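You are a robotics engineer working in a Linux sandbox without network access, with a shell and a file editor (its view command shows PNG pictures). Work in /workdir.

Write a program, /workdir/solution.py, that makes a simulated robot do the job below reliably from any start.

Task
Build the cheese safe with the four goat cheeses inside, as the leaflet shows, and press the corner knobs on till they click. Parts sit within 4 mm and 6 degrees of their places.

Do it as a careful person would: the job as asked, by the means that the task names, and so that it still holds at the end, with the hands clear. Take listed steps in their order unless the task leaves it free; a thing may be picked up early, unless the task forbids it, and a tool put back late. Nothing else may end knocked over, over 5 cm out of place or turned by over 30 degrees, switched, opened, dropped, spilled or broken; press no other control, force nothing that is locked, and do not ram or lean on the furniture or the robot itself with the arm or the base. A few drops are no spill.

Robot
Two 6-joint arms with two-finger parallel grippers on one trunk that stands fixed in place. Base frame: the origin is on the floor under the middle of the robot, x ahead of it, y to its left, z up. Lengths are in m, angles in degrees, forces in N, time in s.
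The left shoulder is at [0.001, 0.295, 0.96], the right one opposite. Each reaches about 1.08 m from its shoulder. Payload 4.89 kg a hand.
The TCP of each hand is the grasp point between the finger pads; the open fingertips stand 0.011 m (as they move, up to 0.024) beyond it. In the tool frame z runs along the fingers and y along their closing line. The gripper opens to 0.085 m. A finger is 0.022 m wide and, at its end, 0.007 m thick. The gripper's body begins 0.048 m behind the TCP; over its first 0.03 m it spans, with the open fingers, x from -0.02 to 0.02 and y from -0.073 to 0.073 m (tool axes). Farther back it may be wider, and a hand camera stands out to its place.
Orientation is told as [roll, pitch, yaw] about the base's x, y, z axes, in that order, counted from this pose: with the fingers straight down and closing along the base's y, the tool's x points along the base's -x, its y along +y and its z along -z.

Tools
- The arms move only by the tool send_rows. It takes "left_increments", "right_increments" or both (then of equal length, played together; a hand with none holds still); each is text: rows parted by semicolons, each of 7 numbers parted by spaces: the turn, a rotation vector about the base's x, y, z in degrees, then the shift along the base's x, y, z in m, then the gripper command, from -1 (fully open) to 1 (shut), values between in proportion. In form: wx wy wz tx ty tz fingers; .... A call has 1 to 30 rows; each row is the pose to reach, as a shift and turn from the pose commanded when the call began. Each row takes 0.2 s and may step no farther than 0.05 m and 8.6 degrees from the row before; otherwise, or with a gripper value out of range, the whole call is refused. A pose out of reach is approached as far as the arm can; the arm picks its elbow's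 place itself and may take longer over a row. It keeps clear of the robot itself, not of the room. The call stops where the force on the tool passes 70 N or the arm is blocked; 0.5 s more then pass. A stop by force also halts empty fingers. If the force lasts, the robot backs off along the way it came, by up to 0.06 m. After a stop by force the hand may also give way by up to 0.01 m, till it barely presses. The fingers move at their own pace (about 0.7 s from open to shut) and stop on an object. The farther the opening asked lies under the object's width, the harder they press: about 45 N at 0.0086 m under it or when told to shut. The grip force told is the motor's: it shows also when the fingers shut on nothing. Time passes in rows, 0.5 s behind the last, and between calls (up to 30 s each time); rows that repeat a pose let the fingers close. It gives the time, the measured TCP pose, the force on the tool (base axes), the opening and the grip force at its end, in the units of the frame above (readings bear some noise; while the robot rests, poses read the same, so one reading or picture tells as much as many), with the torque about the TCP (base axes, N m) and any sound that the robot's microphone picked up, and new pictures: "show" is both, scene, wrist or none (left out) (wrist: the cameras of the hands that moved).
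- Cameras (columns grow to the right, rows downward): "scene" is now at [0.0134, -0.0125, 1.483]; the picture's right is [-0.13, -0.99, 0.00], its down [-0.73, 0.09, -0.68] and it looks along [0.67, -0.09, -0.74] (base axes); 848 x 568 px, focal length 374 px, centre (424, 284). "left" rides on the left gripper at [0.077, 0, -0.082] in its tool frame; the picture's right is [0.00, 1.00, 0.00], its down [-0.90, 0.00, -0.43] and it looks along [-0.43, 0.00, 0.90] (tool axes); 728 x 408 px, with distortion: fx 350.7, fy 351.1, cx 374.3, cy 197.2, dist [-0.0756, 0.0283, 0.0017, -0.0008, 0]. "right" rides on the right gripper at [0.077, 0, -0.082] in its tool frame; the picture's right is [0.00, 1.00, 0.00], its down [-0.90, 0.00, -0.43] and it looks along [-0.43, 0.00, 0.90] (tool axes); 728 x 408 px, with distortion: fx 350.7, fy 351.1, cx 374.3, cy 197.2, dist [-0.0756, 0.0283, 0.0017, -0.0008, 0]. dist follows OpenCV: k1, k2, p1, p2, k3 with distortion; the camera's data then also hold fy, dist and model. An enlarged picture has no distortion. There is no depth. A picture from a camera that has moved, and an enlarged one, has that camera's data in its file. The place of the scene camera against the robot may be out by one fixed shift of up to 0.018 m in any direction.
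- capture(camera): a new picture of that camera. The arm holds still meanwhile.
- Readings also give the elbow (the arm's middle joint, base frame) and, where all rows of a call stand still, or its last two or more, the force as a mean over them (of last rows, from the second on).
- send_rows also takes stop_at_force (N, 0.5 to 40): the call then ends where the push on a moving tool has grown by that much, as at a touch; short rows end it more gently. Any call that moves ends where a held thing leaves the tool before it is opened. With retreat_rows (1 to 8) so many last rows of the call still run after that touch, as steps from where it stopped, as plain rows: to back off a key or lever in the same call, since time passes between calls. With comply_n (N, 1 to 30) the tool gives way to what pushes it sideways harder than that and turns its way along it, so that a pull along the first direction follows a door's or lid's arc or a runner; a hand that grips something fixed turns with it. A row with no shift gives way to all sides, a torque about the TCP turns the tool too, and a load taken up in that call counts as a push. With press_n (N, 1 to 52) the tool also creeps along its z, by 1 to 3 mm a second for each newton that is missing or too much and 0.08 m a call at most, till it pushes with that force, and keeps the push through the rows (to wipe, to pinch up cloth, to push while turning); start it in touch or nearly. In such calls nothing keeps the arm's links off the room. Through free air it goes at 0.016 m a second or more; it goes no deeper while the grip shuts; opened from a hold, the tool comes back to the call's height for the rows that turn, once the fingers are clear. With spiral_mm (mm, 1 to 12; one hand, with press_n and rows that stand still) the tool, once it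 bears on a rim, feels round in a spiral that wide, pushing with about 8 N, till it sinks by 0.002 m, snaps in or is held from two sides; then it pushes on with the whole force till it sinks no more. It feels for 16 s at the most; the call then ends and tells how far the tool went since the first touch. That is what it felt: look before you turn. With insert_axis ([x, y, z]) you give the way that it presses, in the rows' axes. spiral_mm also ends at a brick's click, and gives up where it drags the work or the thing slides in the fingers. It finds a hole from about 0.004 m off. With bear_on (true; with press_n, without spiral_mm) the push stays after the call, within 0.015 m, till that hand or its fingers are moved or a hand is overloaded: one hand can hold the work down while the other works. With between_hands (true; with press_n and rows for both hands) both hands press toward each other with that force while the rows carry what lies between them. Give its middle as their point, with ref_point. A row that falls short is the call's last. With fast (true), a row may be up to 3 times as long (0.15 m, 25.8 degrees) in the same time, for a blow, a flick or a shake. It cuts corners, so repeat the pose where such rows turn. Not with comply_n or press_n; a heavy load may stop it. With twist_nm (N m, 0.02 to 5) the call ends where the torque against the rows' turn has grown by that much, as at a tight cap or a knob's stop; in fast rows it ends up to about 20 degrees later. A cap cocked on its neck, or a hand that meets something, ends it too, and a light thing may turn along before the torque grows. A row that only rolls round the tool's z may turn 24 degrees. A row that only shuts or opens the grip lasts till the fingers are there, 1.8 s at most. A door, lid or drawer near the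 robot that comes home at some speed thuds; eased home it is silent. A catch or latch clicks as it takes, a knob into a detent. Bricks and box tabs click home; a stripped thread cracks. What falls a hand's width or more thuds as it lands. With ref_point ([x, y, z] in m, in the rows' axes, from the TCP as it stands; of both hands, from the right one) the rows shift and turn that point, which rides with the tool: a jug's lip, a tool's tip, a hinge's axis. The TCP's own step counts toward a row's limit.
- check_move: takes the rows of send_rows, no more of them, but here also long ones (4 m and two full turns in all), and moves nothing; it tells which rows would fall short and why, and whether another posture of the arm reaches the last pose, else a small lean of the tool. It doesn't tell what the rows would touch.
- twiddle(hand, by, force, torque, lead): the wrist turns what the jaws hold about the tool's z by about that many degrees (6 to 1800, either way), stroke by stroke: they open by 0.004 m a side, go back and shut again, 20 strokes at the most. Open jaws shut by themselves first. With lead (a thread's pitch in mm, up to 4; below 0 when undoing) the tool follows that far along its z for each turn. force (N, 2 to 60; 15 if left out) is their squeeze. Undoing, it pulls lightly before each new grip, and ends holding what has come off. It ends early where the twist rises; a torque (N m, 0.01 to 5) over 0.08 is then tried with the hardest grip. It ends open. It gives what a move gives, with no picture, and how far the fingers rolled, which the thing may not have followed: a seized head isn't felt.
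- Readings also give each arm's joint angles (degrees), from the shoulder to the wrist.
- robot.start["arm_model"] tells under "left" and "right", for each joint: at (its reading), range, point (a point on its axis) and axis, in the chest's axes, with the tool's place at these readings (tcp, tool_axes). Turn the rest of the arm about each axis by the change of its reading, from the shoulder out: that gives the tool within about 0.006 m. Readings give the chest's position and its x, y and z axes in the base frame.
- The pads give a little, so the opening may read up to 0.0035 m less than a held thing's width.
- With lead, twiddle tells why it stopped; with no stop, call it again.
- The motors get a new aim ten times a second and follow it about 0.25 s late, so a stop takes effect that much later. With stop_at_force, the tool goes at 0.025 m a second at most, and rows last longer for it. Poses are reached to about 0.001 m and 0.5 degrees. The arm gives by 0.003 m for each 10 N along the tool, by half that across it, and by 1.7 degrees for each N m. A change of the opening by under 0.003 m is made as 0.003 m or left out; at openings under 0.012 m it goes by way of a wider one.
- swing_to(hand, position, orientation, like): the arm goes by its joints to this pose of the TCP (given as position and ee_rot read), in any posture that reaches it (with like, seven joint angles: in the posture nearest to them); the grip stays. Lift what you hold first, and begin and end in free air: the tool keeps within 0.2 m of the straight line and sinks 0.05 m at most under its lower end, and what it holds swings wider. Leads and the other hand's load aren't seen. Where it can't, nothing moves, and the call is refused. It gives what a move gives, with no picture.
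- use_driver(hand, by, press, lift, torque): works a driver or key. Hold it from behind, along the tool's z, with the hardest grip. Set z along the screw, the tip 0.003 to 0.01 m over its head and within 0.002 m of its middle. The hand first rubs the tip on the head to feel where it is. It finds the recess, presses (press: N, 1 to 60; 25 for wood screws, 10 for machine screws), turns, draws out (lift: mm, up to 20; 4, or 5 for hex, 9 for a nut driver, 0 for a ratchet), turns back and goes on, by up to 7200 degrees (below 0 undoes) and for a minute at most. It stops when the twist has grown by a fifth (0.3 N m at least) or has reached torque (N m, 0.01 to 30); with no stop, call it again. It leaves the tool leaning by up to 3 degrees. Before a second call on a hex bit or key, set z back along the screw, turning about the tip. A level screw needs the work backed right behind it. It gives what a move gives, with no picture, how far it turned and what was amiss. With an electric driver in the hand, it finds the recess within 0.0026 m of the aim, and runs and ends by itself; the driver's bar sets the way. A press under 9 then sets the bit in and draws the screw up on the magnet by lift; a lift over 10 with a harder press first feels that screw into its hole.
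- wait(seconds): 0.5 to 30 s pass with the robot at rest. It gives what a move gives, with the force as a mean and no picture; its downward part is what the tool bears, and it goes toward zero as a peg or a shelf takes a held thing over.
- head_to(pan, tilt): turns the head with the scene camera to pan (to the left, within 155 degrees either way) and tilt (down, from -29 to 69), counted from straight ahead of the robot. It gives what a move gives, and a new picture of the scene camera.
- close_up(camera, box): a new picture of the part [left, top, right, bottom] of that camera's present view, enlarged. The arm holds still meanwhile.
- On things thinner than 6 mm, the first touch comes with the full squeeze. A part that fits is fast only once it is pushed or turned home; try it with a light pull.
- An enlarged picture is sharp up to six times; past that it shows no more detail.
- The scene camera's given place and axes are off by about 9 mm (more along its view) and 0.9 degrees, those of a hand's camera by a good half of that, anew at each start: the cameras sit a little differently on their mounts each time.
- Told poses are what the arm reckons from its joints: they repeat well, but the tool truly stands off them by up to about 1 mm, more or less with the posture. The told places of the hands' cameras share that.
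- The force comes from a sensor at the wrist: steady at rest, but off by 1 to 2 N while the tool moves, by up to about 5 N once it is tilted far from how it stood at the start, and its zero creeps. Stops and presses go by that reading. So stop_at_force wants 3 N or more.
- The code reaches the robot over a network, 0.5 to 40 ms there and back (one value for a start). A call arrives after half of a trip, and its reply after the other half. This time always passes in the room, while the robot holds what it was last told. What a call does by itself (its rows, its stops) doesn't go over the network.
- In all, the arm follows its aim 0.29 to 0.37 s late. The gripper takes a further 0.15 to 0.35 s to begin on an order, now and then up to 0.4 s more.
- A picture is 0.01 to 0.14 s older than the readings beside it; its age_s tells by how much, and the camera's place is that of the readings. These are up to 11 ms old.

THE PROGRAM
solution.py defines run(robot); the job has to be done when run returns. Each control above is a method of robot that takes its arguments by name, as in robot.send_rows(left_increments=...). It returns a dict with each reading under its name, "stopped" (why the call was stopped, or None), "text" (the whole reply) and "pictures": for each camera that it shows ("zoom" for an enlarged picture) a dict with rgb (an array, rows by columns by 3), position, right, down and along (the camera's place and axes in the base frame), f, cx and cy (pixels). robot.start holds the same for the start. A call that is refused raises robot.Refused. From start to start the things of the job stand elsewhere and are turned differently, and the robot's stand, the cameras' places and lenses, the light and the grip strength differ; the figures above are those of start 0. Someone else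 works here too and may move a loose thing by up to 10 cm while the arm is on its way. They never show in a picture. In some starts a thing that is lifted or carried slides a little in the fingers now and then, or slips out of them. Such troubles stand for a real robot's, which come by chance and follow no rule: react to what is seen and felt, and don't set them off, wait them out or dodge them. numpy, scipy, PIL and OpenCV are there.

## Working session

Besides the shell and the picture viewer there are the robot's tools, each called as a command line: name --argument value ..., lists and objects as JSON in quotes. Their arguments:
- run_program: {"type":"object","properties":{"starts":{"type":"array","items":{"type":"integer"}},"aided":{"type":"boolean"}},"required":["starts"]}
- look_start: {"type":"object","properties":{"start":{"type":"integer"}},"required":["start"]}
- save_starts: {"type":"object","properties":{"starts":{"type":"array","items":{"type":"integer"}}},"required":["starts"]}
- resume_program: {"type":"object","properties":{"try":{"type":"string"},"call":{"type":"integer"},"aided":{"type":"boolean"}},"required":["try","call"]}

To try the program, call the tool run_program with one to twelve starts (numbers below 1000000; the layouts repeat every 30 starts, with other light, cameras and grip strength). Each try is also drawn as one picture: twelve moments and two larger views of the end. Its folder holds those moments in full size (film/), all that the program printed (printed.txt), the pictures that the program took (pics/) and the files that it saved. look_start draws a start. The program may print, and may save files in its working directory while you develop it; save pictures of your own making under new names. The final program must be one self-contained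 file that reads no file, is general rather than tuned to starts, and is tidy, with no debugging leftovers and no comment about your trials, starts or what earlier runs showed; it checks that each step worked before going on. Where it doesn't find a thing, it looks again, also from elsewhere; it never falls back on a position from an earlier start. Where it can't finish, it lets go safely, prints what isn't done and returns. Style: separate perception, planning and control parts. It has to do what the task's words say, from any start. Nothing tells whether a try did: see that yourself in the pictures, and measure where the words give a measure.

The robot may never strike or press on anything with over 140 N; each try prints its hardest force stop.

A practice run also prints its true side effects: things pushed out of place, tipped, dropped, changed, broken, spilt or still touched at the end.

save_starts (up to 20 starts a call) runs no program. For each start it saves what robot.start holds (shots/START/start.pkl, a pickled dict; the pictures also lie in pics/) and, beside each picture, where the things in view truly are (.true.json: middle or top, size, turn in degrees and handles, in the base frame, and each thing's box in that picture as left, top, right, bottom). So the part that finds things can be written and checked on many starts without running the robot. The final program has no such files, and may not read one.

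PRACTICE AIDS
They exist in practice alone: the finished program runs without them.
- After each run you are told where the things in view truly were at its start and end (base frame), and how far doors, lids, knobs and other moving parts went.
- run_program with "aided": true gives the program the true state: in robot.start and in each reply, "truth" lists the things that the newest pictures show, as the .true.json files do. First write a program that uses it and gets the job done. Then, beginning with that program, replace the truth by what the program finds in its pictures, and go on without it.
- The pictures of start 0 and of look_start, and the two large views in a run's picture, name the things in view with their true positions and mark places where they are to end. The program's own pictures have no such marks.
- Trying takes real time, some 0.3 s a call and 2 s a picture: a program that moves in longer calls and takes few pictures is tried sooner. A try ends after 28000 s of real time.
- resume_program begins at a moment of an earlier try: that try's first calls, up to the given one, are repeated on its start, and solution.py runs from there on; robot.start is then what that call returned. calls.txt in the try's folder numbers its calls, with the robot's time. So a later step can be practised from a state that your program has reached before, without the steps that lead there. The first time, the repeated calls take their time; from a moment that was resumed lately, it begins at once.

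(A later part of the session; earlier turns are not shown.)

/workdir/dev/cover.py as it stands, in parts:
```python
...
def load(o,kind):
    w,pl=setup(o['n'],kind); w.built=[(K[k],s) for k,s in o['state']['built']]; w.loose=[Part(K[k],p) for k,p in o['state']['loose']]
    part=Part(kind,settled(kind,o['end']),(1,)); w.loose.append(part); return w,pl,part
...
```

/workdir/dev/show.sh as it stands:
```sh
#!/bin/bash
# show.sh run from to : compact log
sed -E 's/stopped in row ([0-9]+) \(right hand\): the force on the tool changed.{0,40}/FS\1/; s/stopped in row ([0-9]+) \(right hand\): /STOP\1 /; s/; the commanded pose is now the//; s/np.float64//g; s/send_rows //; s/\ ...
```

```bash
cd /workdir; dev/show.sh 022_start359 75 310 210 | grep -v -E "^ placed|  job |  option " | sed -n 1,170p
```

```text
   #76 146.0 n5  [0.9167, -0.5115, 0.8222] [0.1, -5.0, 29.9] F [0.0, 0.6, -0.1] w 0.062 0.0  
 fallen cheese rough 0.95 q 0.95 [324.] moved (0.1 -0.1 -0.1 mm; -0.6 -0.1 -0.0) uvh [ 0.2248 -0.0868  0.0113] tilt 1 yaw 46 err [ 0.6 -0.3  0.8] true tilt 0
   #78 148.9 n3 f4 [0.9206, -0.5101, 0.7694] [0.1, -5.0, 29.9] F [0.3, 0.2, -0.1] w 0.062 0.0  
   #79 150.8 n1  [0.9206, -0.5101, 0.769] [0.1, -5.0, 29.9] F [0.6, -0.2, -0.2] w 0.0496 6.0  
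   #80 151.6 n1  [0.9206, -0.5101, 0.769] [0.1, -5.0, 29.9] F [0.4, 0.0, -0.3] w 0.0496 5.7  
   #81 156.0 n14  [0.7799, -0.2863, 0.822] [0.0, -4.8, 13.9] F [0.3, 0.2, -0.2] w 0.0496 5.1  
 held cheese q 0.93/369 vs grip (0.3 0.1 -0.2 mm; -0.0 0.1 -0.0) err(0.4 0.1 0.6; yaw 41.9 tilt 0)
 safe q 0.92/1797 err(0.0 0.7 0.1; yaw -0.2 tilt 0) part vs seat (-1.2 -0.9 12.0 mm; -0.1 0.3 0.1)
   #83 157.8 n2 f3 [0.7819, -0.2856, 0.8092] [-0.2, -5.2, 14.0] F [0.2, 0.1, -0.6] w 0.0496 5.7 FS2
  gap cheese (0, 0) -0.0008
   #84 159.6 n4  [0.7767, -0.287, 0.8624] [-0.2, -5.2, 13.9] F [0.2, 0.2, -0.5] w 0.062 0.0  
== call 85 t 160 cpu 44 built 5
   #86 164.5 n11  [0.935, -0.3626, 0.9589] [-0.1, -9.7, -44.4] F [0.2, 0.5, 0.1] w 0.036 0.1  
 loose post q 0.92/450 (0.9 0.0 0.1 mm; 0.0 0.0 -1.1) err(1.2 -0.2 1.5; yaw 0.4 tilt 0)
   #88 168.5 n3 f4 [0.9464, -0.3741, 0.8763] [0.1, -10.1, -45.5] F [0.1, 0.4, 0.0] w 0.036 0.1  
   #89 169.9 n1  [0.9464, -0.3741, 0.8764] [0.1, -10.1, -45.5] F [0.2, 0.1, -0.2] w 0.02 41.3  
   #90 175.9 n21  [0.8273, -0.3931, 0.9179] [-0.1, -9.9, 43.9] F [0.2, 0.3, 0.0] w 0.0324 0.0  
   #91 178.1 n1  [0.8261, -0.3935, 0.9179] [-0.1, -9.9, 43.9] F [0.3, -0.2, -0.3] w 0.0 31.4  
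DROPPED ('post', 0) at 0.20 [ 0.075  -0.0754  0.0421]
 MISHAP the post has slipped out of the fingers
   #93 179.6 n4  [0.7893, -0.2974, 1.042] [-0.1, -0.3, 13.6] F [-0.2, -0.1, -1.1] w 0.0852 0.0  
== call 94 t 180 cpu 46 built 5
   #95 182.2 n9  [0.8701, -0.4384, 1.0425] [-0.1, -10.0, 83.8] F [0.5, 0.3, -0.4] w 0.0852 0.1  
   #97 183.9 n5  [0.8095, -0.4088, 1.0424] [0.0, -10.1, 43.7] F [0.0, 0.1, -0.7] w 0.0852 0.1  
   #99 186.4 n9  [0.7938, -0.2984, 1.0423] [0.1, -10.0, -26.2] F [-0.1, -0.1, -0.5] w 0.0852 0.0  
  guesses post [0.696  0.6266 0.4368]
 suspect post q 0.90/2283 uvh [ 0.1117 -0.0816  0.0105] tilt 90 yaw -5 err [-1.  -0.1  1. ] true tilt 90
 suspect post q 0.90/2277 uvh [ 0.1119 -0.0817  0.0105] tilt 90 yaw -177 err [-0.9 -0.4  1. ] true tilt 90
 suspect post q 0.18/1239 uvh [0.017  0.2171 0.0837] tilt 1 yaw 36 err [ 12.  265.    6.2] true tilt 0
   #101 191.9 n4  [0.811, -0.3988, 0.9479] [0.0, -10.1, -36.0] F [0.0, 0.0, 0.0] w 0.0852 0.1  
   #103 195.2 n13  [0.8282, -0.4638, 0.9478] [0.1, -9.9, 63.9] F [-0.2, 0.1, -0.4] w 0.0852 0.0  
 fallen post rough 0.85 q 0.85 [939. 882.] moved (-0.2 0.2 -0.3 mm; 0.1 0.1 -1.6) uvh [ 0.1119 -0.0814  0.0105] tilt 90 yaw 3 err [-0.7 -0.1  1. ] true tilt 90
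  catches post 529 12.1331
  meeting 26.3742 0.02 20.0 76.0046 [-0.     -0.0158  0.0322]
 catch post cost 12 lean 1 slant (0.0 0.0 0.0 mm; 0.0 0.0 0.0) grip [0.0163 0.     0.118 ] tilt 90
   #105 203.0 n4  [0.8181, -0.4504, 0.8522] [0.6, -0.2, 41.5] F [0.1, 0.3, -0.1] w 0.0316 0.1  
 fallen post rough 0.88 q 0.94 [948.] moved (0.2 -0.1 -0.5 mm; -0.1 0.0 0.1) uvh [ 0.1119 -0.0809  0.0108] tilt 90 yaw 8 err [-0.4  0.2  1.3] true tilt 90
   #107 207.6 n3 f4 [0.8184, -0.45, 0.7691] [0.3, 0.2, 41.1] F [0.4, 0.2, -0.1] w 0.0316 0.1  
   #108 208.8 n1  [0.8184, -0.4501, 0.7692] [0.3, 0.2, 41.1] F [0.3, 0.3, 0.2] w 0.02 41.5  
  meeting 26.4 0.02 20.0 76.0334 [-0.     -0.0158  0.0322]
   #109 214.6 n23  [0.6198, -0.0246, 1.0593] [-10.0, 17.4, -61.6] F [0.5, 0.1, -1.3] w 0.02 41.3  
 held post q 0.85/882 vs grip (-0.6 -0.1 -0.7 mm; 0.1 0.1 0.1) err(1.1 -0.4 -0.1; yaw -0.9 tilt 73)
   #111 219.8 L22  [0.3777, -0.0188, 1.2015] [-55.7, -28.8, 88.5] F [3.3, -0.7, -2.2] w 0.0552 0.0  ['left hand out of reach, approached as far as the arm can: row 14 (row 14: the arm would meet the other arm; 
   #112 221.4 L6  [0.3775, -0.02, 1.2007] [-55.7, -28.7, 88.6] F [3.9, -0.6, -2.2] w 0.0552 0.0  ['left hand out of reach, approached as far as the arm can: row 1 (row 1: the arm would meet the other arm; short
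 MISHAP the arm fell short of its aim
   #113 228.3 n10 f3 [0.6199, -0.0245, 0.9142] [-10.0, 17.4, -61.5] F [-0.5, 0.6, -1.2] w 0.02 41.9 FS5
   #114 230.5 n5  [0.6443, -0.0398, 0.9925] [-10.3, 17.0, -61.6] F [-0.7, 0.0, -1.5] w 0.032 0.0  ['heard: thud']
   #115 233.9 n10  [0.7903, -0.2966, 1.0429] [0.0, 0.0, 14.0] F [-0.6, 0.8, -0.7] w 0.0852 0.1  
== call 116 t 234 cpu 60 built 5
   #117 238.2 n13  [0.7083, -0.2099, 1.0429] [-0.1, -10.0, 113.9] F [0.0, -0.3, -0.1] w 0.0852 0.0  
   #119 240.7 n9  [0.5993, -0.1882, 1.0429] [0.0, -10.0, 43.8] F [0.1, -0.2, 0.0] w 0.0852 0.0  
   #121 243.2 n9  [0.5819, -0.0778, 1.0425] [-0.1, -10.3, -26.2] F [0.0, -0.4, -0.2] w 0.0852 0.1  
  guesses post [0.6285 0.59   0.5598]
 suspect post q 0.74/1170 uvh [-0.2718  0.0254  0.0087] tilt 91 yaw -96 err [ 1.3  1.3 -0.8] true tilt 90
 suspect post q 0.62/1164 uvh [-0.2711  0.0248  0.0129] tilt 98 yaw 89 err [1.4 0.4 3.4] true tilt 90
 suspect post q 0.39/1113 uvh [-0.2489  0.0163  0.0303] tilt 69 yaw -101 err [ 10.7 -21.4  20.8] true tilt 90
   #123 249.2 n3  [0.6088, -0.0594, 0.9804] [0.1, -9.9, -32.6] F [-0.1, -0.2, -0.4] w 0.0852 0.0  ['right hand out of reach, approached as far as the arm can: row 2 (row 2: the arm would meet the other arm; sho
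   #124 250.0 n1  [0.6087, -0.0594, 0.9805] [0.1, -9.9, -32.6] F [0.0, -0.6, -0.1] w 0.0852 0.0  ['right hand out of reach, approached as far as the arm can: row 1 (row 1: the arm would meet the other arm; shor
 MISHAP the arm fell short of its aim
   #125 252.0 n7  [0.7894, -0.2964, 1.0427] [-0.1, 0.1, 13.9] F [0.0, 0.6, -0.5] w 0.0852 0.1  
== call 126 t 252 cpu 65 built 5
   #127 255.5 n8  [0.9038, -0.4156, 0.9595] [-0.1, -0.1, -46.2] F [0.1, 0.2, -0.3] w 0.036 0.0  
 loose post q 0.90/375 (0.7 -0.2 0.0 mm; 0.0 0.0 -0.1) err(0.5 0.0 1.5; yaw -0.2 tilt 0)
   #129 259.5 n3 f4 [0.9046, -0.4159, 0.8762] [-0.1, -0.2, -46.1] F [0.0, 0.8, 0.2] w 0.036 0.1  
   #130 260.9 n1  [0.9046, -0.4159, 0.8762] [-0.1, -0.2, -46.1] F [0.2, 0.7, 0.5] w 0.02 41.7  
   #131 265.5 n18  [0.7222, -0.2853, 0.9179] [-0.1, -0.2, -46.1] F [-0.6, 1.0, 0.1] w 0.02 41.6  
 held post q 0.72/490 vs grip (0.2 0.3 -0.6 mm; 0.1 0.3 -0.1) err(1.2 -0.1 0.6; yaw -0.2 tilt 0)
 safe q 0.76/920 err(0.8 -0.2 0.5; yaw -0.1 tilt 0) part vs seat (-0.7 -0.5 30.8 mm; 0.0 0.5 -0.1)
   #133 268.5 n2 f8 [0.7228, -0.2849, 0.8875] [0.2, -0.7, -46.1] F [0.2, 0.4, 1.0] w 0.02 42.0 FS2
  gap post (0, 0) 0.0004
   #134 270.5 n5  [0.7214, -0.2839, 0.9703] [0.2, -0.7, -46.1] F [0.3, 0.6, -0.5] w 0.0364 0.1  
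   #136 272.8 n8  [0.7902, -0.2968, 1.0421] [0.0, 0.0, 14.0] F [-0.6, 0.1, -0.1] w 0.0852 0.0  
== call 137 t 273 cpu 67 built 6
   #138 276.4 n6  [0.9364, -0.4607, 0.9579] [0.1, -4.8, 43.2] F [0.3, 0.8, -0.2] w 0.036 0.1  
 loose post q 0.82/414 (-0.0 0.7 0.1 mm; 0.0 0.0 0.2) err(0.4 0.7 1.3; yaw -0.5 tilt 0)
   #140 280.3 n3 f4 [0.9418, -0.4558, 0.8759] [0.0, -4.9, 43.6] F [0.3, 0.8, 0.3] w 0.036 0.1  
   #141 281.7 n1  [0.9418, -0.4558, 0.876] [0.0, -4.9, 43.6] F [0.2, 0.6, 0.6] w 0.02 41.8  
   #142 286.6 n19  [0.8276, -0.3941, 0.9178] [0.0, -5.0, 133.7] F [-0.1, 0.0, -0.1] w 0.02 41.7  
 held post q 0.70/507 vs grip (0.3 2.8 -1.4 mm; 0.2 -0.1 0.1) err(0.5 3.5 -0.3; yaw -0.2 tilt 0)
 safe q 0.75/1073 err(-0.7 -0.2 0.3; yaw -0.1 tilt 0) part vs seat (0.3 2.5 29.9 mm; 0.3 -0.2 -0.1)
   #144 289.0 n2 f8 [0.829, -0.3957, 0.906] [0.0, -5.0, 133.7] F [0.1, 0.2, 0.7] w 0.02 41.8 FS2
  gap post (0, 0) 0.0181
   #145 289.8 n1  [0.8292, -0.3956, 0.9111] [-0.1, -5.0, 133.7] F [-0.2, 0.6, -0.6] w 0.02 42.1  
   #146 290.8 n2  [0.8292, -0.3953, 0.9187] [0.4, -4.8, 133.7] F [-0.2, 0.1, -0.7] w 0.02 41.8  
 held post q 0.73/506 vs grip (0.2 0.0 -0.3 mm; -0.1 -0.0 0.0) err(0.6 2.9 -0.7; yaw -0.2 tilt 0)
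 safe q 0.78/1243 err(-0.5 -0.2 0.3; yaw -0.2 tilt 0) part vs seat (-0.2 0.2 30.5 mm; 0.0 0.2 -0.0)
   #148 293.1 n2 f8 [0.8292, -0.3951, 0.906] [0.3, -4.7, 133.7] F [0.3, 0.2, 0.8] w 0.02 41.7 FS2
  gap post (0, 0) 0.0178
   #149 293.9 n1  [0.8292, -0.3954, 0.912] [0.3, -4.7, 133.7] F [0.2, -0.2, -0.4] w 0.02 41.9  
   #150 295.4 n2 f8 [0.8298, -0.3967, 0.9061] [0.3, -4.7, 133.7] F [0.4, -0.1, 0.5] w 0.02 42.1 FS2
  gap post (1.5, 0) 0.0179
   #151 296.1 n1  [0.8298, -0.3965, 0.9112] [0.3, -4.7, 133.7] F [0.2, 0.1, -0.5] w 0.02 41.9  
   #152 297.6 n2 f8 [0.8278, -0.3949, 0.9059] [0.4, -4.8, 133.7] F [-0.2, 0.0, 0.9] w 0.02 42.0 FS2
  gap post (-1.5, 0) 0.0177
   #153 298.4 n1  [0.8279, -0.3948, 0.9111] [0.3, -4.7, 133.7] F [-0.4, -0.4, -1.1] w 0.02 41.6  
   #154 299.8 n2 f8 [0.8301, -0.3942, 0.9061] [0.3, -4.7, 133.7] F [-0.2, 0.0, 1.1] w 0.02 41.1 FS2
  gap post (0, 1.5) 0.0179
   #155 300.6 n1  [0.8303, -0.3943, 0.9118] [0.3, -4.7, 133.7] F [-0.2, 0.3, -0.6] w 0.02 41.5  
   #156 302.0 n2 f8 [0.8276, -0.3967, 0.906] [-0.1, -5.0, 133.7] F [0.3, -0.3, 0.5] w 0.02 41.6 FS2
  gap post (0, -1.5) 0.0178
   #157 302.8 n1  [0.8286, -0.397, 0.9117] [-0.1, -5.0, 133.7] F [0.2, 0.2, -0.4] w 0.02 41.8  
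   #158 303.8 n2  [0.8289, -0.3957, 0.9195] [-0.1, -5.0, 133.7] F [-0.1, 0.6, -1.1] w 0.02 41.8  
 held post q 0.73/505 vs grip (-0.3 0.3 -0.1 mm; 0.0 0.1 0.0) err(0.3 3.2 -1.0; yaw -0.2 tilt 0)
 safe q 0.75/1058 err(-0.8 -0.4 0.4; yaw -0.1 tilt 0) part vs seat (0.4 0.6 31.2 mm; 0.2 -0.2 -0.1)
   #160 306.2 n2 f8 [0.8292, -0.3954, 0.9059] [0.1, -4.3, 134.2] F [-0.2, 0.7, 0.9] w 0.02 41.7 FS2
  gap post (0, 0) 0.0175
   #161 307.0 n1  [0.8289, -0.3957, 0.912] [0.1, -4.3, 134.2] F [-0.1, 0.4, -0.5] w 0.02 41.4  
   #162 308.4 n2 f8 [0.8317, -0.3956, 0.9059] [-0.1, -5.0, 133.7] F [0.3, 0.4, 0.4] w 0.02 41.1 FS2
  gap post (1.7, 1.7) 0.0175
   #163 309.2 n1  [0.8315, -0.3957, 0.9111] [-0.1, -5.0, 133.7] F [0.2, 0.0, -0.8] w 0.02 41.3  
   #164 310.7 n2 f8 [0.8267, -0.3957, 0.9059] [-0.1, -5.0, 133.7] F [-0.1, 0.2, -0.2] w 0.02 41.8 FS2
  gap post (-1.7, -1.7) 0.0175
   #165 311.5 n1  [0.8264, -0.3958, 0.9113] [-0.1, -5.0, 133.7] F [0.0, 0.2, -1.0] w 0.02 41.9  
   #166 312.9 n2 f8 [0.829, -0.3984, 0.9059] [0.3, -4.7, 133.7] F [-0.5, 0.9, 1.1] w 0.02 42.0 FS2
  gap post (1.7, -1.7) 0.0175
   #167 313.7 n1  [0.8291, -0.3985, 0.9123] [0.3, -4.7, 133.7] F [-0.2, 0.8, -0.6] w 0.02 42.1  
   #168 315.9 n2 f8 [0.8285, -0.393, 0.8868] [0.4, -4.8, 133.6] F [-0.6, 0.5, 1.0] w 0.02 41.5 FS2
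  gap post (-1.7, 1.7) -0.0016
   #169 318.1 n5  [0.8342, -0.398, 0.9696] [0.4, -4.8, 133.6] F [-0.2, 0.4, -1.4] w 0.036 0.0  
== call 170 t 318 cpu 72 built 7
   #171 321.9 n12  [0.9684, -0.4308, 0.9556] [0.0, -14.8, 44.2] F [-0.4, 0.3, 0.0] w 0.036 0.1  
  found post 0 0.8077 468.0 1
 loose post q 0.81/468 (-0.2 0.3 0.2 mm; 0.0 0.0 0.1) err(0.1 0.9 1.4; yaw 0.2 tilt 0)
   #173 325.9 n3 f4 [0.9838, -0.4152, 0.876] [-0.1, -14.9, 44.4] F [-0.3, -0.1, -0.2] w 0.036 0.0  
   #174 327.1 n1  [0.9838, -0.4153, 0.8759] [-0.1, -14.8, 44.4] F [-0.4, 0.1, 0.2] w 0.02 42.0  
   #175 331.7 n19  [0.8832, -0.1938, 0.9338] [-0.8, -12.7, -30.7] F [-0.5, 0.8, -0.2] w 0.02 41.8  ['right hand out of reach, approached as far as the arm can: row 17 (row 17: the arm would meet the other arm; 
 held post q 0.85/608 vs grip (0.3 -0.4 0.4 mm; -0.5 -0.0 0.0) err(-0.2 0.5 1.6; yaw 0.2 tilt 2)
 safe q 0.82/2009 err(0.4 -0.3 0.4; yaw -0.0 tilt 0) part vs seat (-26.3 43.1 47.8 mm; -2.4 -1.2 15.2)
   #177 333.6 n5  [0.8831, -0.1942, 0.9338] [-0.8, -12.7, -30.6] F [0.0, 0.6, 0.2] w 0.02 42.2  ['right hand out of reach, approached as far as the arm can: row 3 (row 3: the arm would meet the other arm; short
 held post q 0.85/612 vs grip (0.1 -0.2 -0.1 mm; -0.2 -0.0 0.0) err(0.3 0.6 1.5; yaw 0.3 tilt 2)
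 safe q 0.82/1996 err(0.5 -0.2 0.5; yaw -0.0 tilt 0) part vs seat (-25.7 43.1 47.5 mm; -2.6 -1.2 15.3)
   #179 335.5 n5  [0.8831, -0.1942, 0.9339] [-0.8, -12.7, -30.6] F [0.2, 0.6, 0.3] w 0.02 41.7  ['right hand out of reach, approached as far as the arm can: row 3 (row 3: the arm would meet the other arm; short
 held post q 0.85/608 vs grip (-0.0 0.0 -0.1 mm; -0.1 0.0 0.0) err(0.3 0.7 1.5; yaw 0.3 tilt 2)
 safe q 0.82/2113 err(0.4 -0.1 0.6; yaw -0.0 tilt 0) part vs seat (-25.7 43.3 47.5 mm; -2.7 -1.2 15.3)
   #181 337.3 n5  [0.8831, -0.1942, 0.9339] [-0.8, -12.7, -30.6] F [0.0, 0.4, 0.3] w 0.02 41.7  ['right hand out of reach, approached as far as the arm can: row 3 (row 3: the arm would meet the other arm; short
 held post q 0.85/608 vs grip (0.0 -0.1 -0.1 mm; -0.1 -0.0 0.0) err(0.3 0.8 1.4; yaw 0.3 tilt 2)
 safe q 0.84/1903 err(0.4 -0.1 0.6; yaw -0.0 tilt 0) part vs seat (-25.6 43.1 47.4 mm; -2.8 -1.2 15.3)
   #183 339.2 n5  [0.8831, -0.1942, 0.9339] [-0.8, -12.7, -30.6] F [0.0, 0.5, 0.3] w 0.02 42.1  ['right hand out of reach, approached as far as the arm can: row 3 (row 3: the arm would meet the other arm; short
   #184 339.9 n2  [0.8831, -0.1942, 0.9339] [-0.8, -12.7, -30.6] F [-0.2, 0.7, 0.2] w 0.02 41.8  ['right hand out of reach, approached as far as the arm can: row 1 (row 1: the arm would meet the other arm; shor
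   #185 340.7 n2  [0.8831, -0.1942, 0.9339] [-0.8, -12.7, -30.6] F [-0.2, 0.7, 0.0] w 0.02 41.4  ['right hand out of reach, approached as far as the arm can: row 1 (row 1: the arm would meet the other arm; shor
 MISHAP the arm fell short of its aim
   #186 344.6 n14  [0.9826, -0.4161, 0.9042] [-0.1, -15.5, 43.6] F [0.0, 0.6, -0.3] w 0.02 42.1  
 held post q 0.85/611 vs grip (-0.4 -0.3 -0.3 mm; -0.2 0.1 -0.1) err(-0.0 0.5 0.5; yaw 0.6 tilt 1)
   #188 347.4 n2 f8 [0.9829, -0.4156, 0.8759] [-0.1, -15.5, 44.1] F [0.1, 0.5, 0.5] w 0.02 41.7 FS2
  gap post (0, 0) -0.0001
   #189 349.4 n5  [0.9668, -0.4318, 0.9552] [0.0, -15.5, 44.1] F [0.0, 0.3, -0.4] w 0.036 0.0  
   #190 351.2 n6  [0.7904, -0.2976, 1.0419] [-0.3, -0.3, 13.5] F [-0.5, -0.1, -0.1] w 0.0852 0.1  
== call 191 t 351 cpu 77 built 7
   #192 353.8 n6  [0.9677, -0.4302, 0.9569] [0.2, -15.0, 44.2] F [-0.4, 0.7, 0.9] w 0.0364 0.1  
  found post 0 0.7962 471.0 1
 loose post q 0.80/471 (-0.0 0.3 0.2 mm; 0.0 0.0 -0.2) err(0.1 -0.3 1.5; yaw -0.0 tilt 0)
   #194 357.9 n3 f4 [0.984, -0.4154, 0.8761] [0.2, -15.0, 44.0] F [-0.3, 0.0, -0.1] w 0.0364 0.0  
   #195 359.1 n1  [0.9841, -0.4154, 0.8761] [0.1, -15.0, 44.1] F [-0.3, 0.3, 0.1] w 0.02 41.4  
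   #196 363.5 n19  [0.8846, -0.1937, 0.9342] [-1.1, -12.8, -30.7] F [-0.2, 0.9, -0.1] w 0.02 41.8  ['right hand out of reach, approached as far as the arm can: row 16 (row 16: the arm would meet the other arm; 
 held post q 0.85/616 vs grip (0.1 -0.4 0.3 mm; -0.5 -0.0 0.0) err(-0.3 0.8 0.9; yaw 0.1 tilt 2)
 safe q 0.83/1996 err(0.4 0.0 0.3; yaw -0.0 tilt 0) part vs seat (-26.6 44.0 48.1 mm; -2.5 -1.5 15.1)
   #198 365.4 n5  [0.8848, -0.1936, 0.9341] [-1.0, -12.8, -30.6] F [-0.4, 0.7, -0.6] w 0.02 41.9  ['right hand out of reach, approached as far as the arm can: row 3 (row 3: the arm would meet the other arm; sho
 held post q 0.86/612 vs grip (0.3 0.0 -0.1 mm; -0.1 -0.1 0.1) err(0.2 0.2 1.7; yaw 0.3 tilt 2)
 safe q 0.88/1936 err(0.2 0.0 0.6; yaw -0.0 tilt 0) part vs seat (-26.6 44.3 47.7 mm; -2.7 -1.4 15.3)
   #200 367.3 n5  [0.8848, -0.1936, 0.9341] [-1.0, -12.8, -30.6] F [-0.4, 0.7, -0.3] w 0.02 42.0  ['right hand out of reach, approached as far as the arm can: row 3 (row 3: the arm would meet the other arm; sho
 held post q 0.86/608 vs grip (0.1 -0.0 -0.1 mm; -0.1 -0.0 0.0) err(0.2 0.3 1.6; yaw 0.3 tilt 2)
 safe q 0.88/1846 err(0.4 0.0 0.5; yaw -0.1 tilt 0) part vs seat (-26.6 44.1 47.7 mm; -2.7 -1.4 15.4)
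   #202 369.1 n5  [0.8848, -0.1936, 0.9341] [-1.0, -12.8, -30.6] F [-0.1, 0.7, -0.4] w 0.02 41.9  ['right hand out of reach, approached as far as the arm can: row 3 (row 3: the arm would meet the other arm; sho
 held post q 0.86/604 vs grip (-0.0 0.1 -0.2 mm; -0.1 0.0 0.0) err(0.2 0.4 1.4; yaw 0.4 tilt 2)
 safe q 0.85/1883 err(0.4 -0.0 0.5; yaw -0.1 tilt 0) part vs seat (-26.6 44.2 47.5 mm; -2.8 -1.4 15.4)
   #204 371.0 n5  [0.8847, -0.1936, 0.9341] [-1.0, -12.8, -30.6] F [-0.4, 0.6, -0.4] w 0.02 41.4  ['right hand out of reach, approached as far as the arm can: row 3 (row 3: the arm would meet the other arm; sho
   #205 371.8 n2  [0.8848, -0.1936, 0.9341] [-1.0, -12.8, -30.6] F [-0.1, 0.7, -0.5] w 0.02 41.6  ['right hand out of reach, approached as far as the arm can: row 1 (row 1: the arm would meet the other arm; sho
   #206 372.6 n2  [0.8848, -0.1936, 0.9341] [-1.0, -12.8, -30.6] F [-0.1, 0.8, -0.6] w 0.02 41.8  ['right hand out of reach, approached as far as the arm can: row 1 (row 1: the arm would meet the other arm; sho
 MISHAP the arm fell short of its aim
   #207 376.2 n14  [0.9828, -0.4162, 0.9041] [0.3, -15.7, 43.5] F [0.0, 0.4, -0.3] w 0.02 42.1  
```

```bash
cd /workdir; grep -n -E "^   #(109|111|112|123|175) " runs/022_start359/log.txt | cut -c1-900; grep -h -E "meet the other arm|other arm" runs/022_start35[68]/log.txt | cut -c1-600; python - <<'E'
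import pickle
s=pickle.load(open('/workdir/shots/0/start.pkl','rb'))
print(s['arm_model']['left'])
print([k for k in s if k not in('pictures','text','arm_model','truth')])
E
sed -n 1,80p dev/replay.py
```

```text
287:   #109 214.6 send_rows n23  [0.6198, -0.0246, 1.0593] [-10.0, 17.4, -61.6] F [0.5, 0.1, -1.3] M [0.08, 0.12, -0.01] w 0.02 41.3  
290:   #111 219.8 send_rows L22  [0.3777, -0.0188, 1.2015] [-55.7, -28.8, 88.5] F [3.3, -0.7, -2.2] M [0.1, 0.0, 0.22] w 0.0552 0.0  ['left hand out of reach, approached as far as the arm can: row 14 (row 14: the arm would meet the other arm; short by 0.008 m and 1.0 degrees)']
291:   #112 221.4 send_rows L6  [0.3775, -0.02, 1.2007] [-55.7, -28.7, 88.6] F [3.9, -0.6, -2.2] M [0.13, 0.05, 0.24] w 0.0552 0.0  ['left hand out of reach, approached as far as the arm can: row 1 (row 1: the arm would meet the other arm; short by 0.045 m and 4.0 degrees)']
312:   #123 249.2 send_rows n3  [0.6088, -0.0594, 0.9804] [0.1, -9.9, -32.6] F [-0.1, -0.2, -0.4] M [0.0, -0.03, 0.03] w 0.0852 0.0  ['right hand out of reach, approached as far as the arm can: row 2 (row 2: the arm would meet the other arm; short by 0.003 m and 0.0 degrees)']
420:   #175 331.7 send_rows n19  [0.8832, -0.1938, 0.9338] [-0.8, -12.7, -30.7] F [-0.5, 0.8, -0.2] M [-0.1, -0.06, 0.02] w 0.02 41.8  ['right hand out of reach, approached as far as the arm can: row 17 (row 17: the arm would meet the other arm; short by 0.031 m and 8.0 degrees)']
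 MISHAP the arm was stopped in row 1 (left hand): the force on the tool passed its limit at 75 N (the readings are from after the stop) (hand on the other arm); the commanded pose is now the measured one
{'at': [25.21, 17.59, 0.0, 82.02, 99.55, 90.06, 25.28], 'range': [[-170.0, 170.0], [-95.0, 112.0], [0.0, 0.0], [2.0, 164.0], [-66.0, 273.0], [-170.0, 170.0], [-175.0, 175.0]], 'point': [[0.06, 0.42, 0.0], [0.0012, 0.2951, 0.0], [0.0012, 0.2951, 0.0], [0.1732, 0.359, 0.4051], [0.5229, 0.1943, 0.3397], [0.4688, 0.0794, 0.3397], [0.5593, 0.037, 0.2396]], 'axis': [[0.0, 0.0, -1.0], [0.4259, 0.9048, 0.0], [0.0, 0.0, 0.0], [0.4259, 0.9048, 0.0], [-0.4259, -0.9048, 0.0], [0.9048, -0.4259, -0.0012], [0.0006, -0.0015, 1.0]], 'slides': [False, False, False, False, False, False, False], 'tcp': [0.5592, 0.0372, 0.0975], 'tool_axes': [[-1.0, -0.0012, 0.0006], [-0.0012, 1.0, 0.0015], [-0.0006, 0.0015, -1.0]]}
['stopped', 't', 'left_position', 'left_ee_rot', 'left_ft_force', 'left_moment', 'left_gripper_width', 'left_gripper_force', 'left_joint angles', 'left_elbow', 'right_position', 'right_ee_rot', 'right_ft_force', 'right_moment', 'right_gripper_width', 'right_gripper_force', 'right_joint angles', 'right_elbow', 'chest position', 'chest axes', 'head pan, tilt']
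exec(open('/workdir/dev/data.py').read())
_h=open('/workdir/dev/harness.py').read(); exec(_h[:_h.index('class _Recorder')]); _S.verbose=True
class _B: pass
def restore(run,call):
    R,c=records(run); b=_B(); b.arm=_B(); _restore(b,{**c[call],'palette':c[-1]})
    def views(*ns):
        vs=[recview(R,n,b.arm.mount) for n in ns]; _S.truth=sum([v.truth or [] for v in vs],[]); return vs
    return b,views,R
```

```bash
cd /workdir; ls runs/022_start359/film runs/022_start359/pics | head -80; sed -n 105,116p runs/022_start359/calls.txt | cut -c1-300
```

```text
runs/022_start359/film:
00_0s.png
01_34s.png
02_52s.png
03_95s.png
04_125s.png
05_158s.png
06_192s.png
07_241s.png
08_302s.png
09_373s.png
10_436s.png
11_521s.png

runs/022_start359/pics:
000_left.json
000_left.png
000_right.json
000_right.png
000_scene.json
000_scene.png
002_scene.json
002_scene.png
004_right.json
004_right.png
007_right.json
007_right.png
009_right.json
009_right.png
011_right.json
011_right.png
014_right.json
014_right.png
016_right.json
016_right.png
018_right.json
018_right.png
021_right.json
021_right.png
026_right.json
026_right.png
030_right.json
030_right.png
033_right.json
033_right.png
039_right.json
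039_right.png
042_right.json
042_right.png
045_right.json
045_right.png
051_right.json
051_right.png
054_right.json
054_right.png
057_right.json
057_right.png
063_right.json
063_right.png
067_right.json
067_right.png
070_right.json
070_right.png
077_right.json
077_right.png
079_right.json
079_right.png
081_right.json
081_right.png
084_right.json
084_right.png
086_right.json
086_right.png
088_right.json
088_right.png
091_right.json
091_right.png
093_right.json
093_right.png
099_right.json
105 203.0 s send_rows
106 203.0 s capture
107 207.6 s send_rows
108 208.8 s send_rows
109 214.6 s send_rows
110 214.6 s capture
111 219.8 s send_rows
112 221.4 s send_rows
113 228.3 s send_rows
114 230.5 s send_rows
115 233.9 s send_rows
116 233.9 s capture
```

```bash
cd /workdir; grep -n -E "MISHAP|MISSED|DROPPED" runs/022_start356/log.txt | cut -c1-120; awk '/DROPPED \(.gauz., 1\)/{f=1} /DROPPED \(.fron/{f=0} f' runs/022_start356/log.txt | sed -E 's/stopped in row ([0-9]+) \(right hand\): the force on the tool changed.{0,40}/FS\1/; s/; the commanded pose is now the//; s/np.float64//g; s/send_rows //; s/ M \[[^]]*\]//' | grep -v -E "facings|capture$|^ placed|  job |  option " | cut -c1-260 | head -120
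```

```text
90:DROPPED ('rack', 0) at 0.16 [-0.1011  0.059   0.0777]
92: MISHAP the rack has slipped out of the fingers
120: MISSED rack [ 0.7387 -0.0561  0.8166]
325:DROPPED ('post', 2) at 0.10 [0.1243 0.0303 0.0587]
327: MISHAP the post has slipped out of the fingers
460:DROPPED ('gauz', 0) at 0.25 [-0.1451  0.0041  0.1903]
462: MISHAP the gauze panel has slipped out of the fingers
572:DROPPED ('gauz', 1) at 0.09 [-0.316  -0.0092  0.1188]
574: MISHAP the gauze panel has slipped out of the fingers
616: MISHAP the arm fell short of its aim
678: MISHAP the arm was stopped in row 1 (left hand): the force on the tool passed its limit at 75 N (the readings are f
694: MISSED gauze panel [0.4565 0.0099 0.8664]
733:DROPPED ('fron', 0) at 0.11 [-0.2075  0.0611  0.0636]
735: MISHAP the front panel has slipped out of the fingers
792:DROPPED ('roof', 0) at 0.09 [0.2873 0.0126 0.1286]
794: MISHAP the roof has slipped out of the fingers
849:DROPPED ('knob', 0) at 0.15 [-0.1663 -0.0186  0.1729]
851: MISHAP the knob has slipped out of the fingers
999:DROPPED ('knob', 3) at 0.13 [-0.1889  0.0314  0.1401]
1001: MISHAP the knob has slipped out of the fingers
DROPPED ('gauz', 1) at 0.09 [-0.316  -0.0092  0.1188]
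 MISHAP the gauze panel has slipped out of the fingers
   #255 505.4 n7  [0.7603, -0.2633, 1.0422] [0.2, 0.1, 14.5] F [-0.6, 0.6, -0.6] w 0.0853 0.1  
== call 256 t 505 cpu 98 built 10
   #257 508.8 n13  [0.6187, -0.1151, 1.0421] [-0.3, -10.1, 113.9] F [-0.5, 0.4, -0.7] w 0.0853 0.1  
   #259 511.4 n9  [0.5087, -0.0936, 1.0423] [0.0, -10.2, 44.1] F [-0.4, 1.2, -0.2] w 0.0853 0.1  
   #261 513.9 n9  [0.4924, 0.0166, 1.0425] [0.0, -10.0, -25.8] F [-0.8, 0.3, -0.4] w 0.0853 0.1  
  guesses gauze panel [0.4448 0.1874 0.143 ]
 suspect gauze panel q 0.82/2622 uvh [-0.3916 -0.0511  0.0661] tilt 29 yaw -90 err [0.1 0.2 1. ] true tilt 30
 suspect gauze panel q 0.64/1335 uvh [-0.4508 -0.0526  0.0642] tilt 90 yaw -1 err [-14.2  24.6   5.1] true tilt 4
 suspect gauze panel q 0.43/1955 uvh [-0.4186 -0.0423  0.0131] tilt 92 yaw 90 err [ 15.6   8.7 -46. ] true tilt 4
   #263 520.0 n2  [0.4489, 0.0198, 1.0161] [0.0, -10.1, -35.9] F [-0.5, 1.1, 0.0] w 0.0853 0.0  
   #265 523.4 n13  [0.4672, -0.0543, 1.0154] [-0.2, -10.2, 64.0] F [-0.4, 1.5, -0.3] w 0.0853 0.0  
 fallen gauze panel rough 0.90 q 0.90 [339. 960.] moved (-0.4 -0.5 -1.7 mm; 0.3 -0.3 179.9) uvh [-0.3914 -0.0509  0.0642] tilt 30 yaw 90 err [ 0.4  0.2 -0.9] true tilt 30
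  catches gauze panel 823 69.8654
  meeting 31.4971 0.02 40.0 80.0 [0.0741 0.     0.1047]
 catch gauze panel cost 70 lean 56 slant (0.0 -7.6 1.2 mm; -18.0 0.0 0.0) grip [-0.0741  0.      0.0447] tilt 60
   #267 527.5 n10  [0.4121, -0.099, 0.8252] [-30.9, -48.8, 84.5] F [1.9, 2.3, 0.6] w 0.0217 0.1  
 fallen gauze panel rough 0.82 q 0.91 [955.] moved (0.2 -1.1 -0.0 mm; -0.3 -0.6 -179.8) uvh [-0.3908 -0.0505  0.0645] tilt 30 yaw -90 err [ 1.1  0.  -0.5] true tilt 30
  catches gauze panel 792 68.0607
  meeting 24.1123 0.02 20.0 100.2619 [-0.0741  0.      0.1047]
 catch gauze panel cost 68 lean 55 slant (0.0 7.6 1.2 mm; 18.0 0.0 0.0) grip [0.0741 0.     0.0447] tilt 60
   #269 534.9 n25  [0.4131, -0.0993, 0.8263] [30.9, 48.6, -95.6] F [1.1, 2.1, 0.6] w 0.0217 0.0  
 fallen gauze panel rough 0.71 q 0.89 [1207.] moved (0.8 -1.2 0.4 mm; -0.5 0.2 0.0) uvh [-0.3916 -0.0514  0.0646] tilt 30 yaw -90 err [-0.1 -0.1 -0.5] true tilt 30
   #271 539.3 n3 {'stop_at_force': 4} [0.4458, -0.0708, 0.7973] [30.8, 48.6, -95.0] F [0.6, 1.6, 0.4] w 0.0217 0.1  
   #272 540.6 n1  [0.4471, -0.0722, 0.7984] [31.8, 49.1, -94.9] F [4.0, -1.6, 1.6] w 0.0099 24.4  
  meeting 24.2134 0.02 20.0 100.5299 [-0.0741  0.      0.1047]
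   #273 547.4 n30  [0.6572, -0.0652, 1.0696] [-4.0, 19.7, -40.9] F [-0.9, -1.1, -1.1] w 0.0068 24.5  
 held gauze panel q 0.95/791 vs grip (0.9 -0.2 1.1 mm; 0.0 0.5 -0.2) err(1.5 -0.5 -1.0; yaw -179.6 tilt 39)
   #275 551.2 L13  [0.4754, 0.1054, 1.0234] [-112.6, -83.4, 73.5] F [-1.1, 1.4, 4.1] w 0.0425 0.1  ['left hand out of reach, approached as far as the arm can: row 13 (row 13: joint 4 at its end (1 is at the shoulder); short by 0.037 m and 8.0 degrees)']
   #276 552.1 L1  [0.4772, 0.1022, 1.0233] [-117.2, -83.4, 78.0] F [-0.4, 1.5, 3.4] w 0.0425 0.0  ['left hand out of reach, approached as far as the arm can: row 1 (row 1: joint 4 at its end (1 is at the shoulder); short by 0.034 m and 7.0 degrees)']
 MISHAP the arm fell short of its aim
   #277 557.4 n20  [0.4489, -0.0878, 0.8134] [-0.3, 59.8, -136.0] F [1.8, 1.9, 0.5] w 0.0068 24.3  
 held gauze panel q 0.86/788 vs grip (0.3 0.2 -0.1 mm; 0.0 -0.0 -0.0) err(1.6 -0.6 -0.5; yaw -179.9 tilt 1)
   #279 560.4 n2 {'stop_at_force': 8} [0.4486, -0.0882, 0.7867] [0.1, 60.1, -135.6] F [1.2, 1.5, 1.2] w 0.0068 24.7 FS2
  gap gauze panel (0, 0) -0.0009
   #280 562.3 n4  [0.4179, -0.1176, 0.8115] [-0.6, 59.8, -136.2] F [1.4, 2.0, 0.0] w 0.022 0.1  ["right hand out of reach, approached as far as the arm can: row 4 (row 4: the arm would meet the robot's body; short by 0.003 m and 0.0 degrees)"]
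   #281 563.1 n1  [0.418, -0.1177, 0.8114] [-0.6, 59.8, -136.2] F [1.3, 1.8, 0.2] w 0.022 0.2  ["right hand out of reach, approached as far as the arm can: row 1 (row 1: the arm would meet the robot's body; short by 0.003 m and 0.0 degrees)"]
   #282 568.5 n23  [0.7605, -0.2647, 1.0417] [0.1, -0.2, 14.1] F [-1.0, 0.3, -0.9] w 0.0849 0.0  
== call 283 t 568 cpu 109 built 10
   #284 572.6 n9  [0.5016, -0.0368, 0.9193] [-0.1, -0.2, 44.3] F [-0.6, 0.4, -0.1] w 0.026 0.0  
 loose gauze panel q 0.90/766 (-1.1 -0.6 0.2 mm; 0.0 0.0 0.1) err(1.1 -0.3 -0.4; yaw -179.8 tilt 0)
   #286 575.6 n3 {'stop_at_force': 4} [0.5021, -0.0359, 0.8663] [0.1, -0.2, 44.3] F [-0.7, 0.6, -0.1] w 0.026 0.0  
   #287 577.1 n1  [0.5021, -0.0359, 0.8663] [0.1, -0.2, 44.3] F [-0.7, 0.2, -0.2] w 0.0068 25.0  
   #288 582.2 n20  [0.7463, -0.2006, 1.0462] [0.1, -0.2, 44.3] F [-0.7, 0.4, -0.5] w 0.0068 24.6  
 held gauze panel q 0.92/804 vs grip (-0.4 0.2 0.6 mm; 0.0 -0.0 0.0) err(0.3 0.1 0.1; yaw -179.7 tilt 0)
 safe q 0.90/1700 err(0.6 -1.5 0.4; yaw 0.2 tilt 0) part vs seat (-0.4 0.1 150.2 mm; -0.1 0.1 0.1)
   #290 589.6 n5 {'stop_at_force': 8} [0.746, -0.2009, 0.8959] [0.0, -0.2, 44.3] F [-0.3, 0.8, 0.0] w 0.0068 24.4 FS5
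  gap gauze panel (0, 0) -0.0001
   #291 591.7 n4  [0.745, -0.2008, 0.9493] [0.0, -0.2, 44.3] F [-1.3, 0.5, -0.9] w 0.026 0.0  
   #293 593.9 n4  [0.7596, -0.2639, 1.0415] [-0.1, 0.0, 14.2] F [-0.7, 0.1, -0.7] w 0.0853 0.0  
== call 294 t 594 cpu 112 built 11
   #295 597.4 n10  [0.4633, 0.004, 0.9196] [-0.2, 0.1, 43.8] F [-0.3, 0.4, 0.1] w 0.0257 0.0  
 loose gauze panel q 0.55/780 (-2.4 2.1 -0.1 mm; 0.0 0.0 0.0) err(-2.0 -1.6 0.4; yaw -0.3 tilt 4)
   #297 600.6 n9  [0.5472, -0.0418, 1.0415] [0.2, -9.9, 113.9] F [-1.2, 0.4, -0.5] w 0.0853 0.1  
   #299 603.2 n9  [0.4382, -0.0204, 1.0418] [0.1, -9.8, 43.9] F [-0.3, 0.9, -0.7] w 0.0853 0.0  
   #301 605.7 n9  [0.4209, 0.0894, 1.0449] [0.4, -10.1, -26.1] F [-1.5, -2.1, 5.2] w 0.0843 0.1  
   #302 606.7 n1  [0.4205, 0.0902, 1.0436] [0.3, -9.9, -26.3] F [-0.9, -0.8, 8.7] w 0.0843 0.0  
  guesses gauze panel [0.3492]
 suspect gauze panel q 0.75/3003 uvh [-0.4222 -0.061   0.0599] tilt 4 yaw 90 err [-0.2  0.1  0.9] true tilt 4
   #304 610.3 n2  [0.4172, 0.0457, 1.0287] [4.2, -9.1, -35.5] F [-11.3, 22.0, 44.4] w 0.0868 1.9  
   #305 611.2 n1  [0.4185, 0.0443, 1.0245] [3.9, -9.3, -35.5] F [-1.3, 0.8, 3.2] w 0.0865 0.8 stopped in row 1 (left hand): the force on the tool passed its limit at 75 N (the readings ['stops so far: 1, the hardest at 75 N']
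 MISHAP the arm was stopped in row 1 (left hand): the force on the tool passed its limit at 75 N (the readings are from after the stop) (hand on the other arm) measured one
   #306 614.3 n11  [0.7595, -0.2633, 1.0415] [-0.7, -0.3, 14.2] F [-0.6, 0.8, -0.4] w 0.0853 0.0  ['stops so far: 1, the hardest at 75 N']
== call 307 t 614 cpu 116 built 11
   #308 618.2 n10  [0.455, 0.0117, 0.9198] [-4.0, -0.2, 43.5] F [3.7, -4.6, 1.0] w 0.026 0.1  ['stops so far: 1, the hardest at 75 N']
 loose gauze panel q 0.90/776 (0.2 0.3 -0.2 mm; -0.0 -0.0 0.1) err(0.1 0.5 0.7; yaw 0.1 tilt 4)
   #310 619.4 n3 {'stop_at_force': 4} [0.4544, 0.0116, 0.9175] [-3.5, -0.4, 43.7] F [0.9, -2.5, -2.4] w 0.026 0.0 FS1o far: 1, the hardest at 75 N']
   #311 620.4 n2 {'stop_at_force': 4} [0.4543, 0.0115, 0.9173] [-3.8, -0.5, 43.8] F [-0.5, -1.0, -0.7] w 0.026 0.0 FS1o far: 1, the hardest at 75 N']
 MISSED gauze panel [0.4565 0.0099 0.8664]
   #312 621.7 n3  [0.4547, 0.0125, 0.9213] [-4.2, -0.3, 44.2] F [0.9, -2.6, 3.1] w 0.026 0.0  ['stops so far: 1, the hardest at 75 N']
 loose gauze panel q 0.89/767 (0.1 -0.7 -0.1 mm; 0.0 -0.0 0.0) err(0.2 -0.2 0.5; yaw 0.1 tilt 4)
   #314 623.8 n3  [0.4385, -0.0034, 0.9156] [-5.1, -19.8, 45.7] F [0.3, 2.3, -0.4] w 0.026 0.0  ['stops so far: 1, the hardest at 75 N']
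 loose gauze panel q 0.94/759 (1.0 -0.2 -0.2 mm; -0.0 -0.0 -0.0) err(1.2 -0.4 0.4; yaw 0.1 tilt 4)
   #316 626.8 n3 {'stop_at_force': 4} [0.4549, 0.0074, 0.8653] [-5.1, -19.8, 45.7] F [-0.3, 1.1, 0.2] w 0.026 0.0  ['stops so far: 1, the hardest at 75 N']
   #317 628.3 n1  [0.4549, 0.0074, 0.8651] [-5.1, -19.7, 45.8] F [-0.3, 1.4, 0.2] w 0.0068 24.8  ['stops so far: 1, the hardest at 75 N']
   #318 634.2 n24  [0.8473, -0.311, 1.0441] [-0.4, -19.7, 44.5] F [0.0, 1.5, -0.4] w 0.0068 25.3  ['stops so far: 1, the hardest at 75 N']
 held gauze panel q 0.90/822 vs grip (-0.6 0.1 -0.3 mm; 0.1 0.2 -0.1) err(0.1 0.1 -0.1; yaw 0.3 tilt 0)
 safe q 0.80/233 err(0.2 -1.0 0.1; yaw 0.2 tilt 0) part vs seat (-1.7 -0.7 149.3 mm; -0.3 0.3 0.1)
   #320 641.5 n5 {'stop_at_force': 8} [0.849, -0.3099, 0.8952] [-0.5, -20.0, 44.6] F [-0.6, 1.9, 0.9] w 0.0068 24.4 FS5o far: 1, the hardest at 75 N']
  gap gauze panel (0, 0) 0.0005
   #321 643.6 n4  [0.8347, -0.3228, 0.9453] [-0.5, -20.0, 44.5] F [-0.2, 1.4, -0.4] w 0.026 0.0  ['stops so far: 1, the hardest at 75 N']
== call 322 t 644 cpu 119 built 12
   #323 646.8 n9  [0.5794, -0.1173, 0.9191] [-0.3, 0.2, 44.1] F [-1.0, 0.2, 0.1] w 0.026 0.0  ['stops so far: 1, the hardest at 75 N']
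 loose front panel q 0.85/928 (0.1 -0.1 -0.2 mm; 0.0 0.0 0.1) err(-0.2 5.8 0.0; yaw 0.2 tilt 0)
   #325 649.8 n3 {'stop_at_force': 4} [0.58, -0.1171, 0.8662] [-0.1, 0.2, 44.1] F [-0.6, 0.4, 0.2] w 0.026 0.0  ['stops so far: 1, the hardest at 75 N']
   #326 651.0 n1  [0.58, -0.1171, 0.8661] [-0.1, 0.2, 44.1] F [-0.5, 0.3, 0.3] w 0.0068 25.0  ['stops so far: 1, the hardest at 75 N']
   #327 653.5 n8  [0.6972, -0.0634, 0.9289] [0.2, 0.2, 29.7] F [-0.6, 0.3, -0.2] w 0.0189 0.1  ['stops so far: 1, the hardest at 75 N']
   #328 654.8 n1  [0.6978, -0.0634, 0.9291] [0.2, 0.1, 29.7] F [-1.3, 0.6, -0.2] w 0.0 20.2  ['stops so far: 1, the hardest at 75 N']
```

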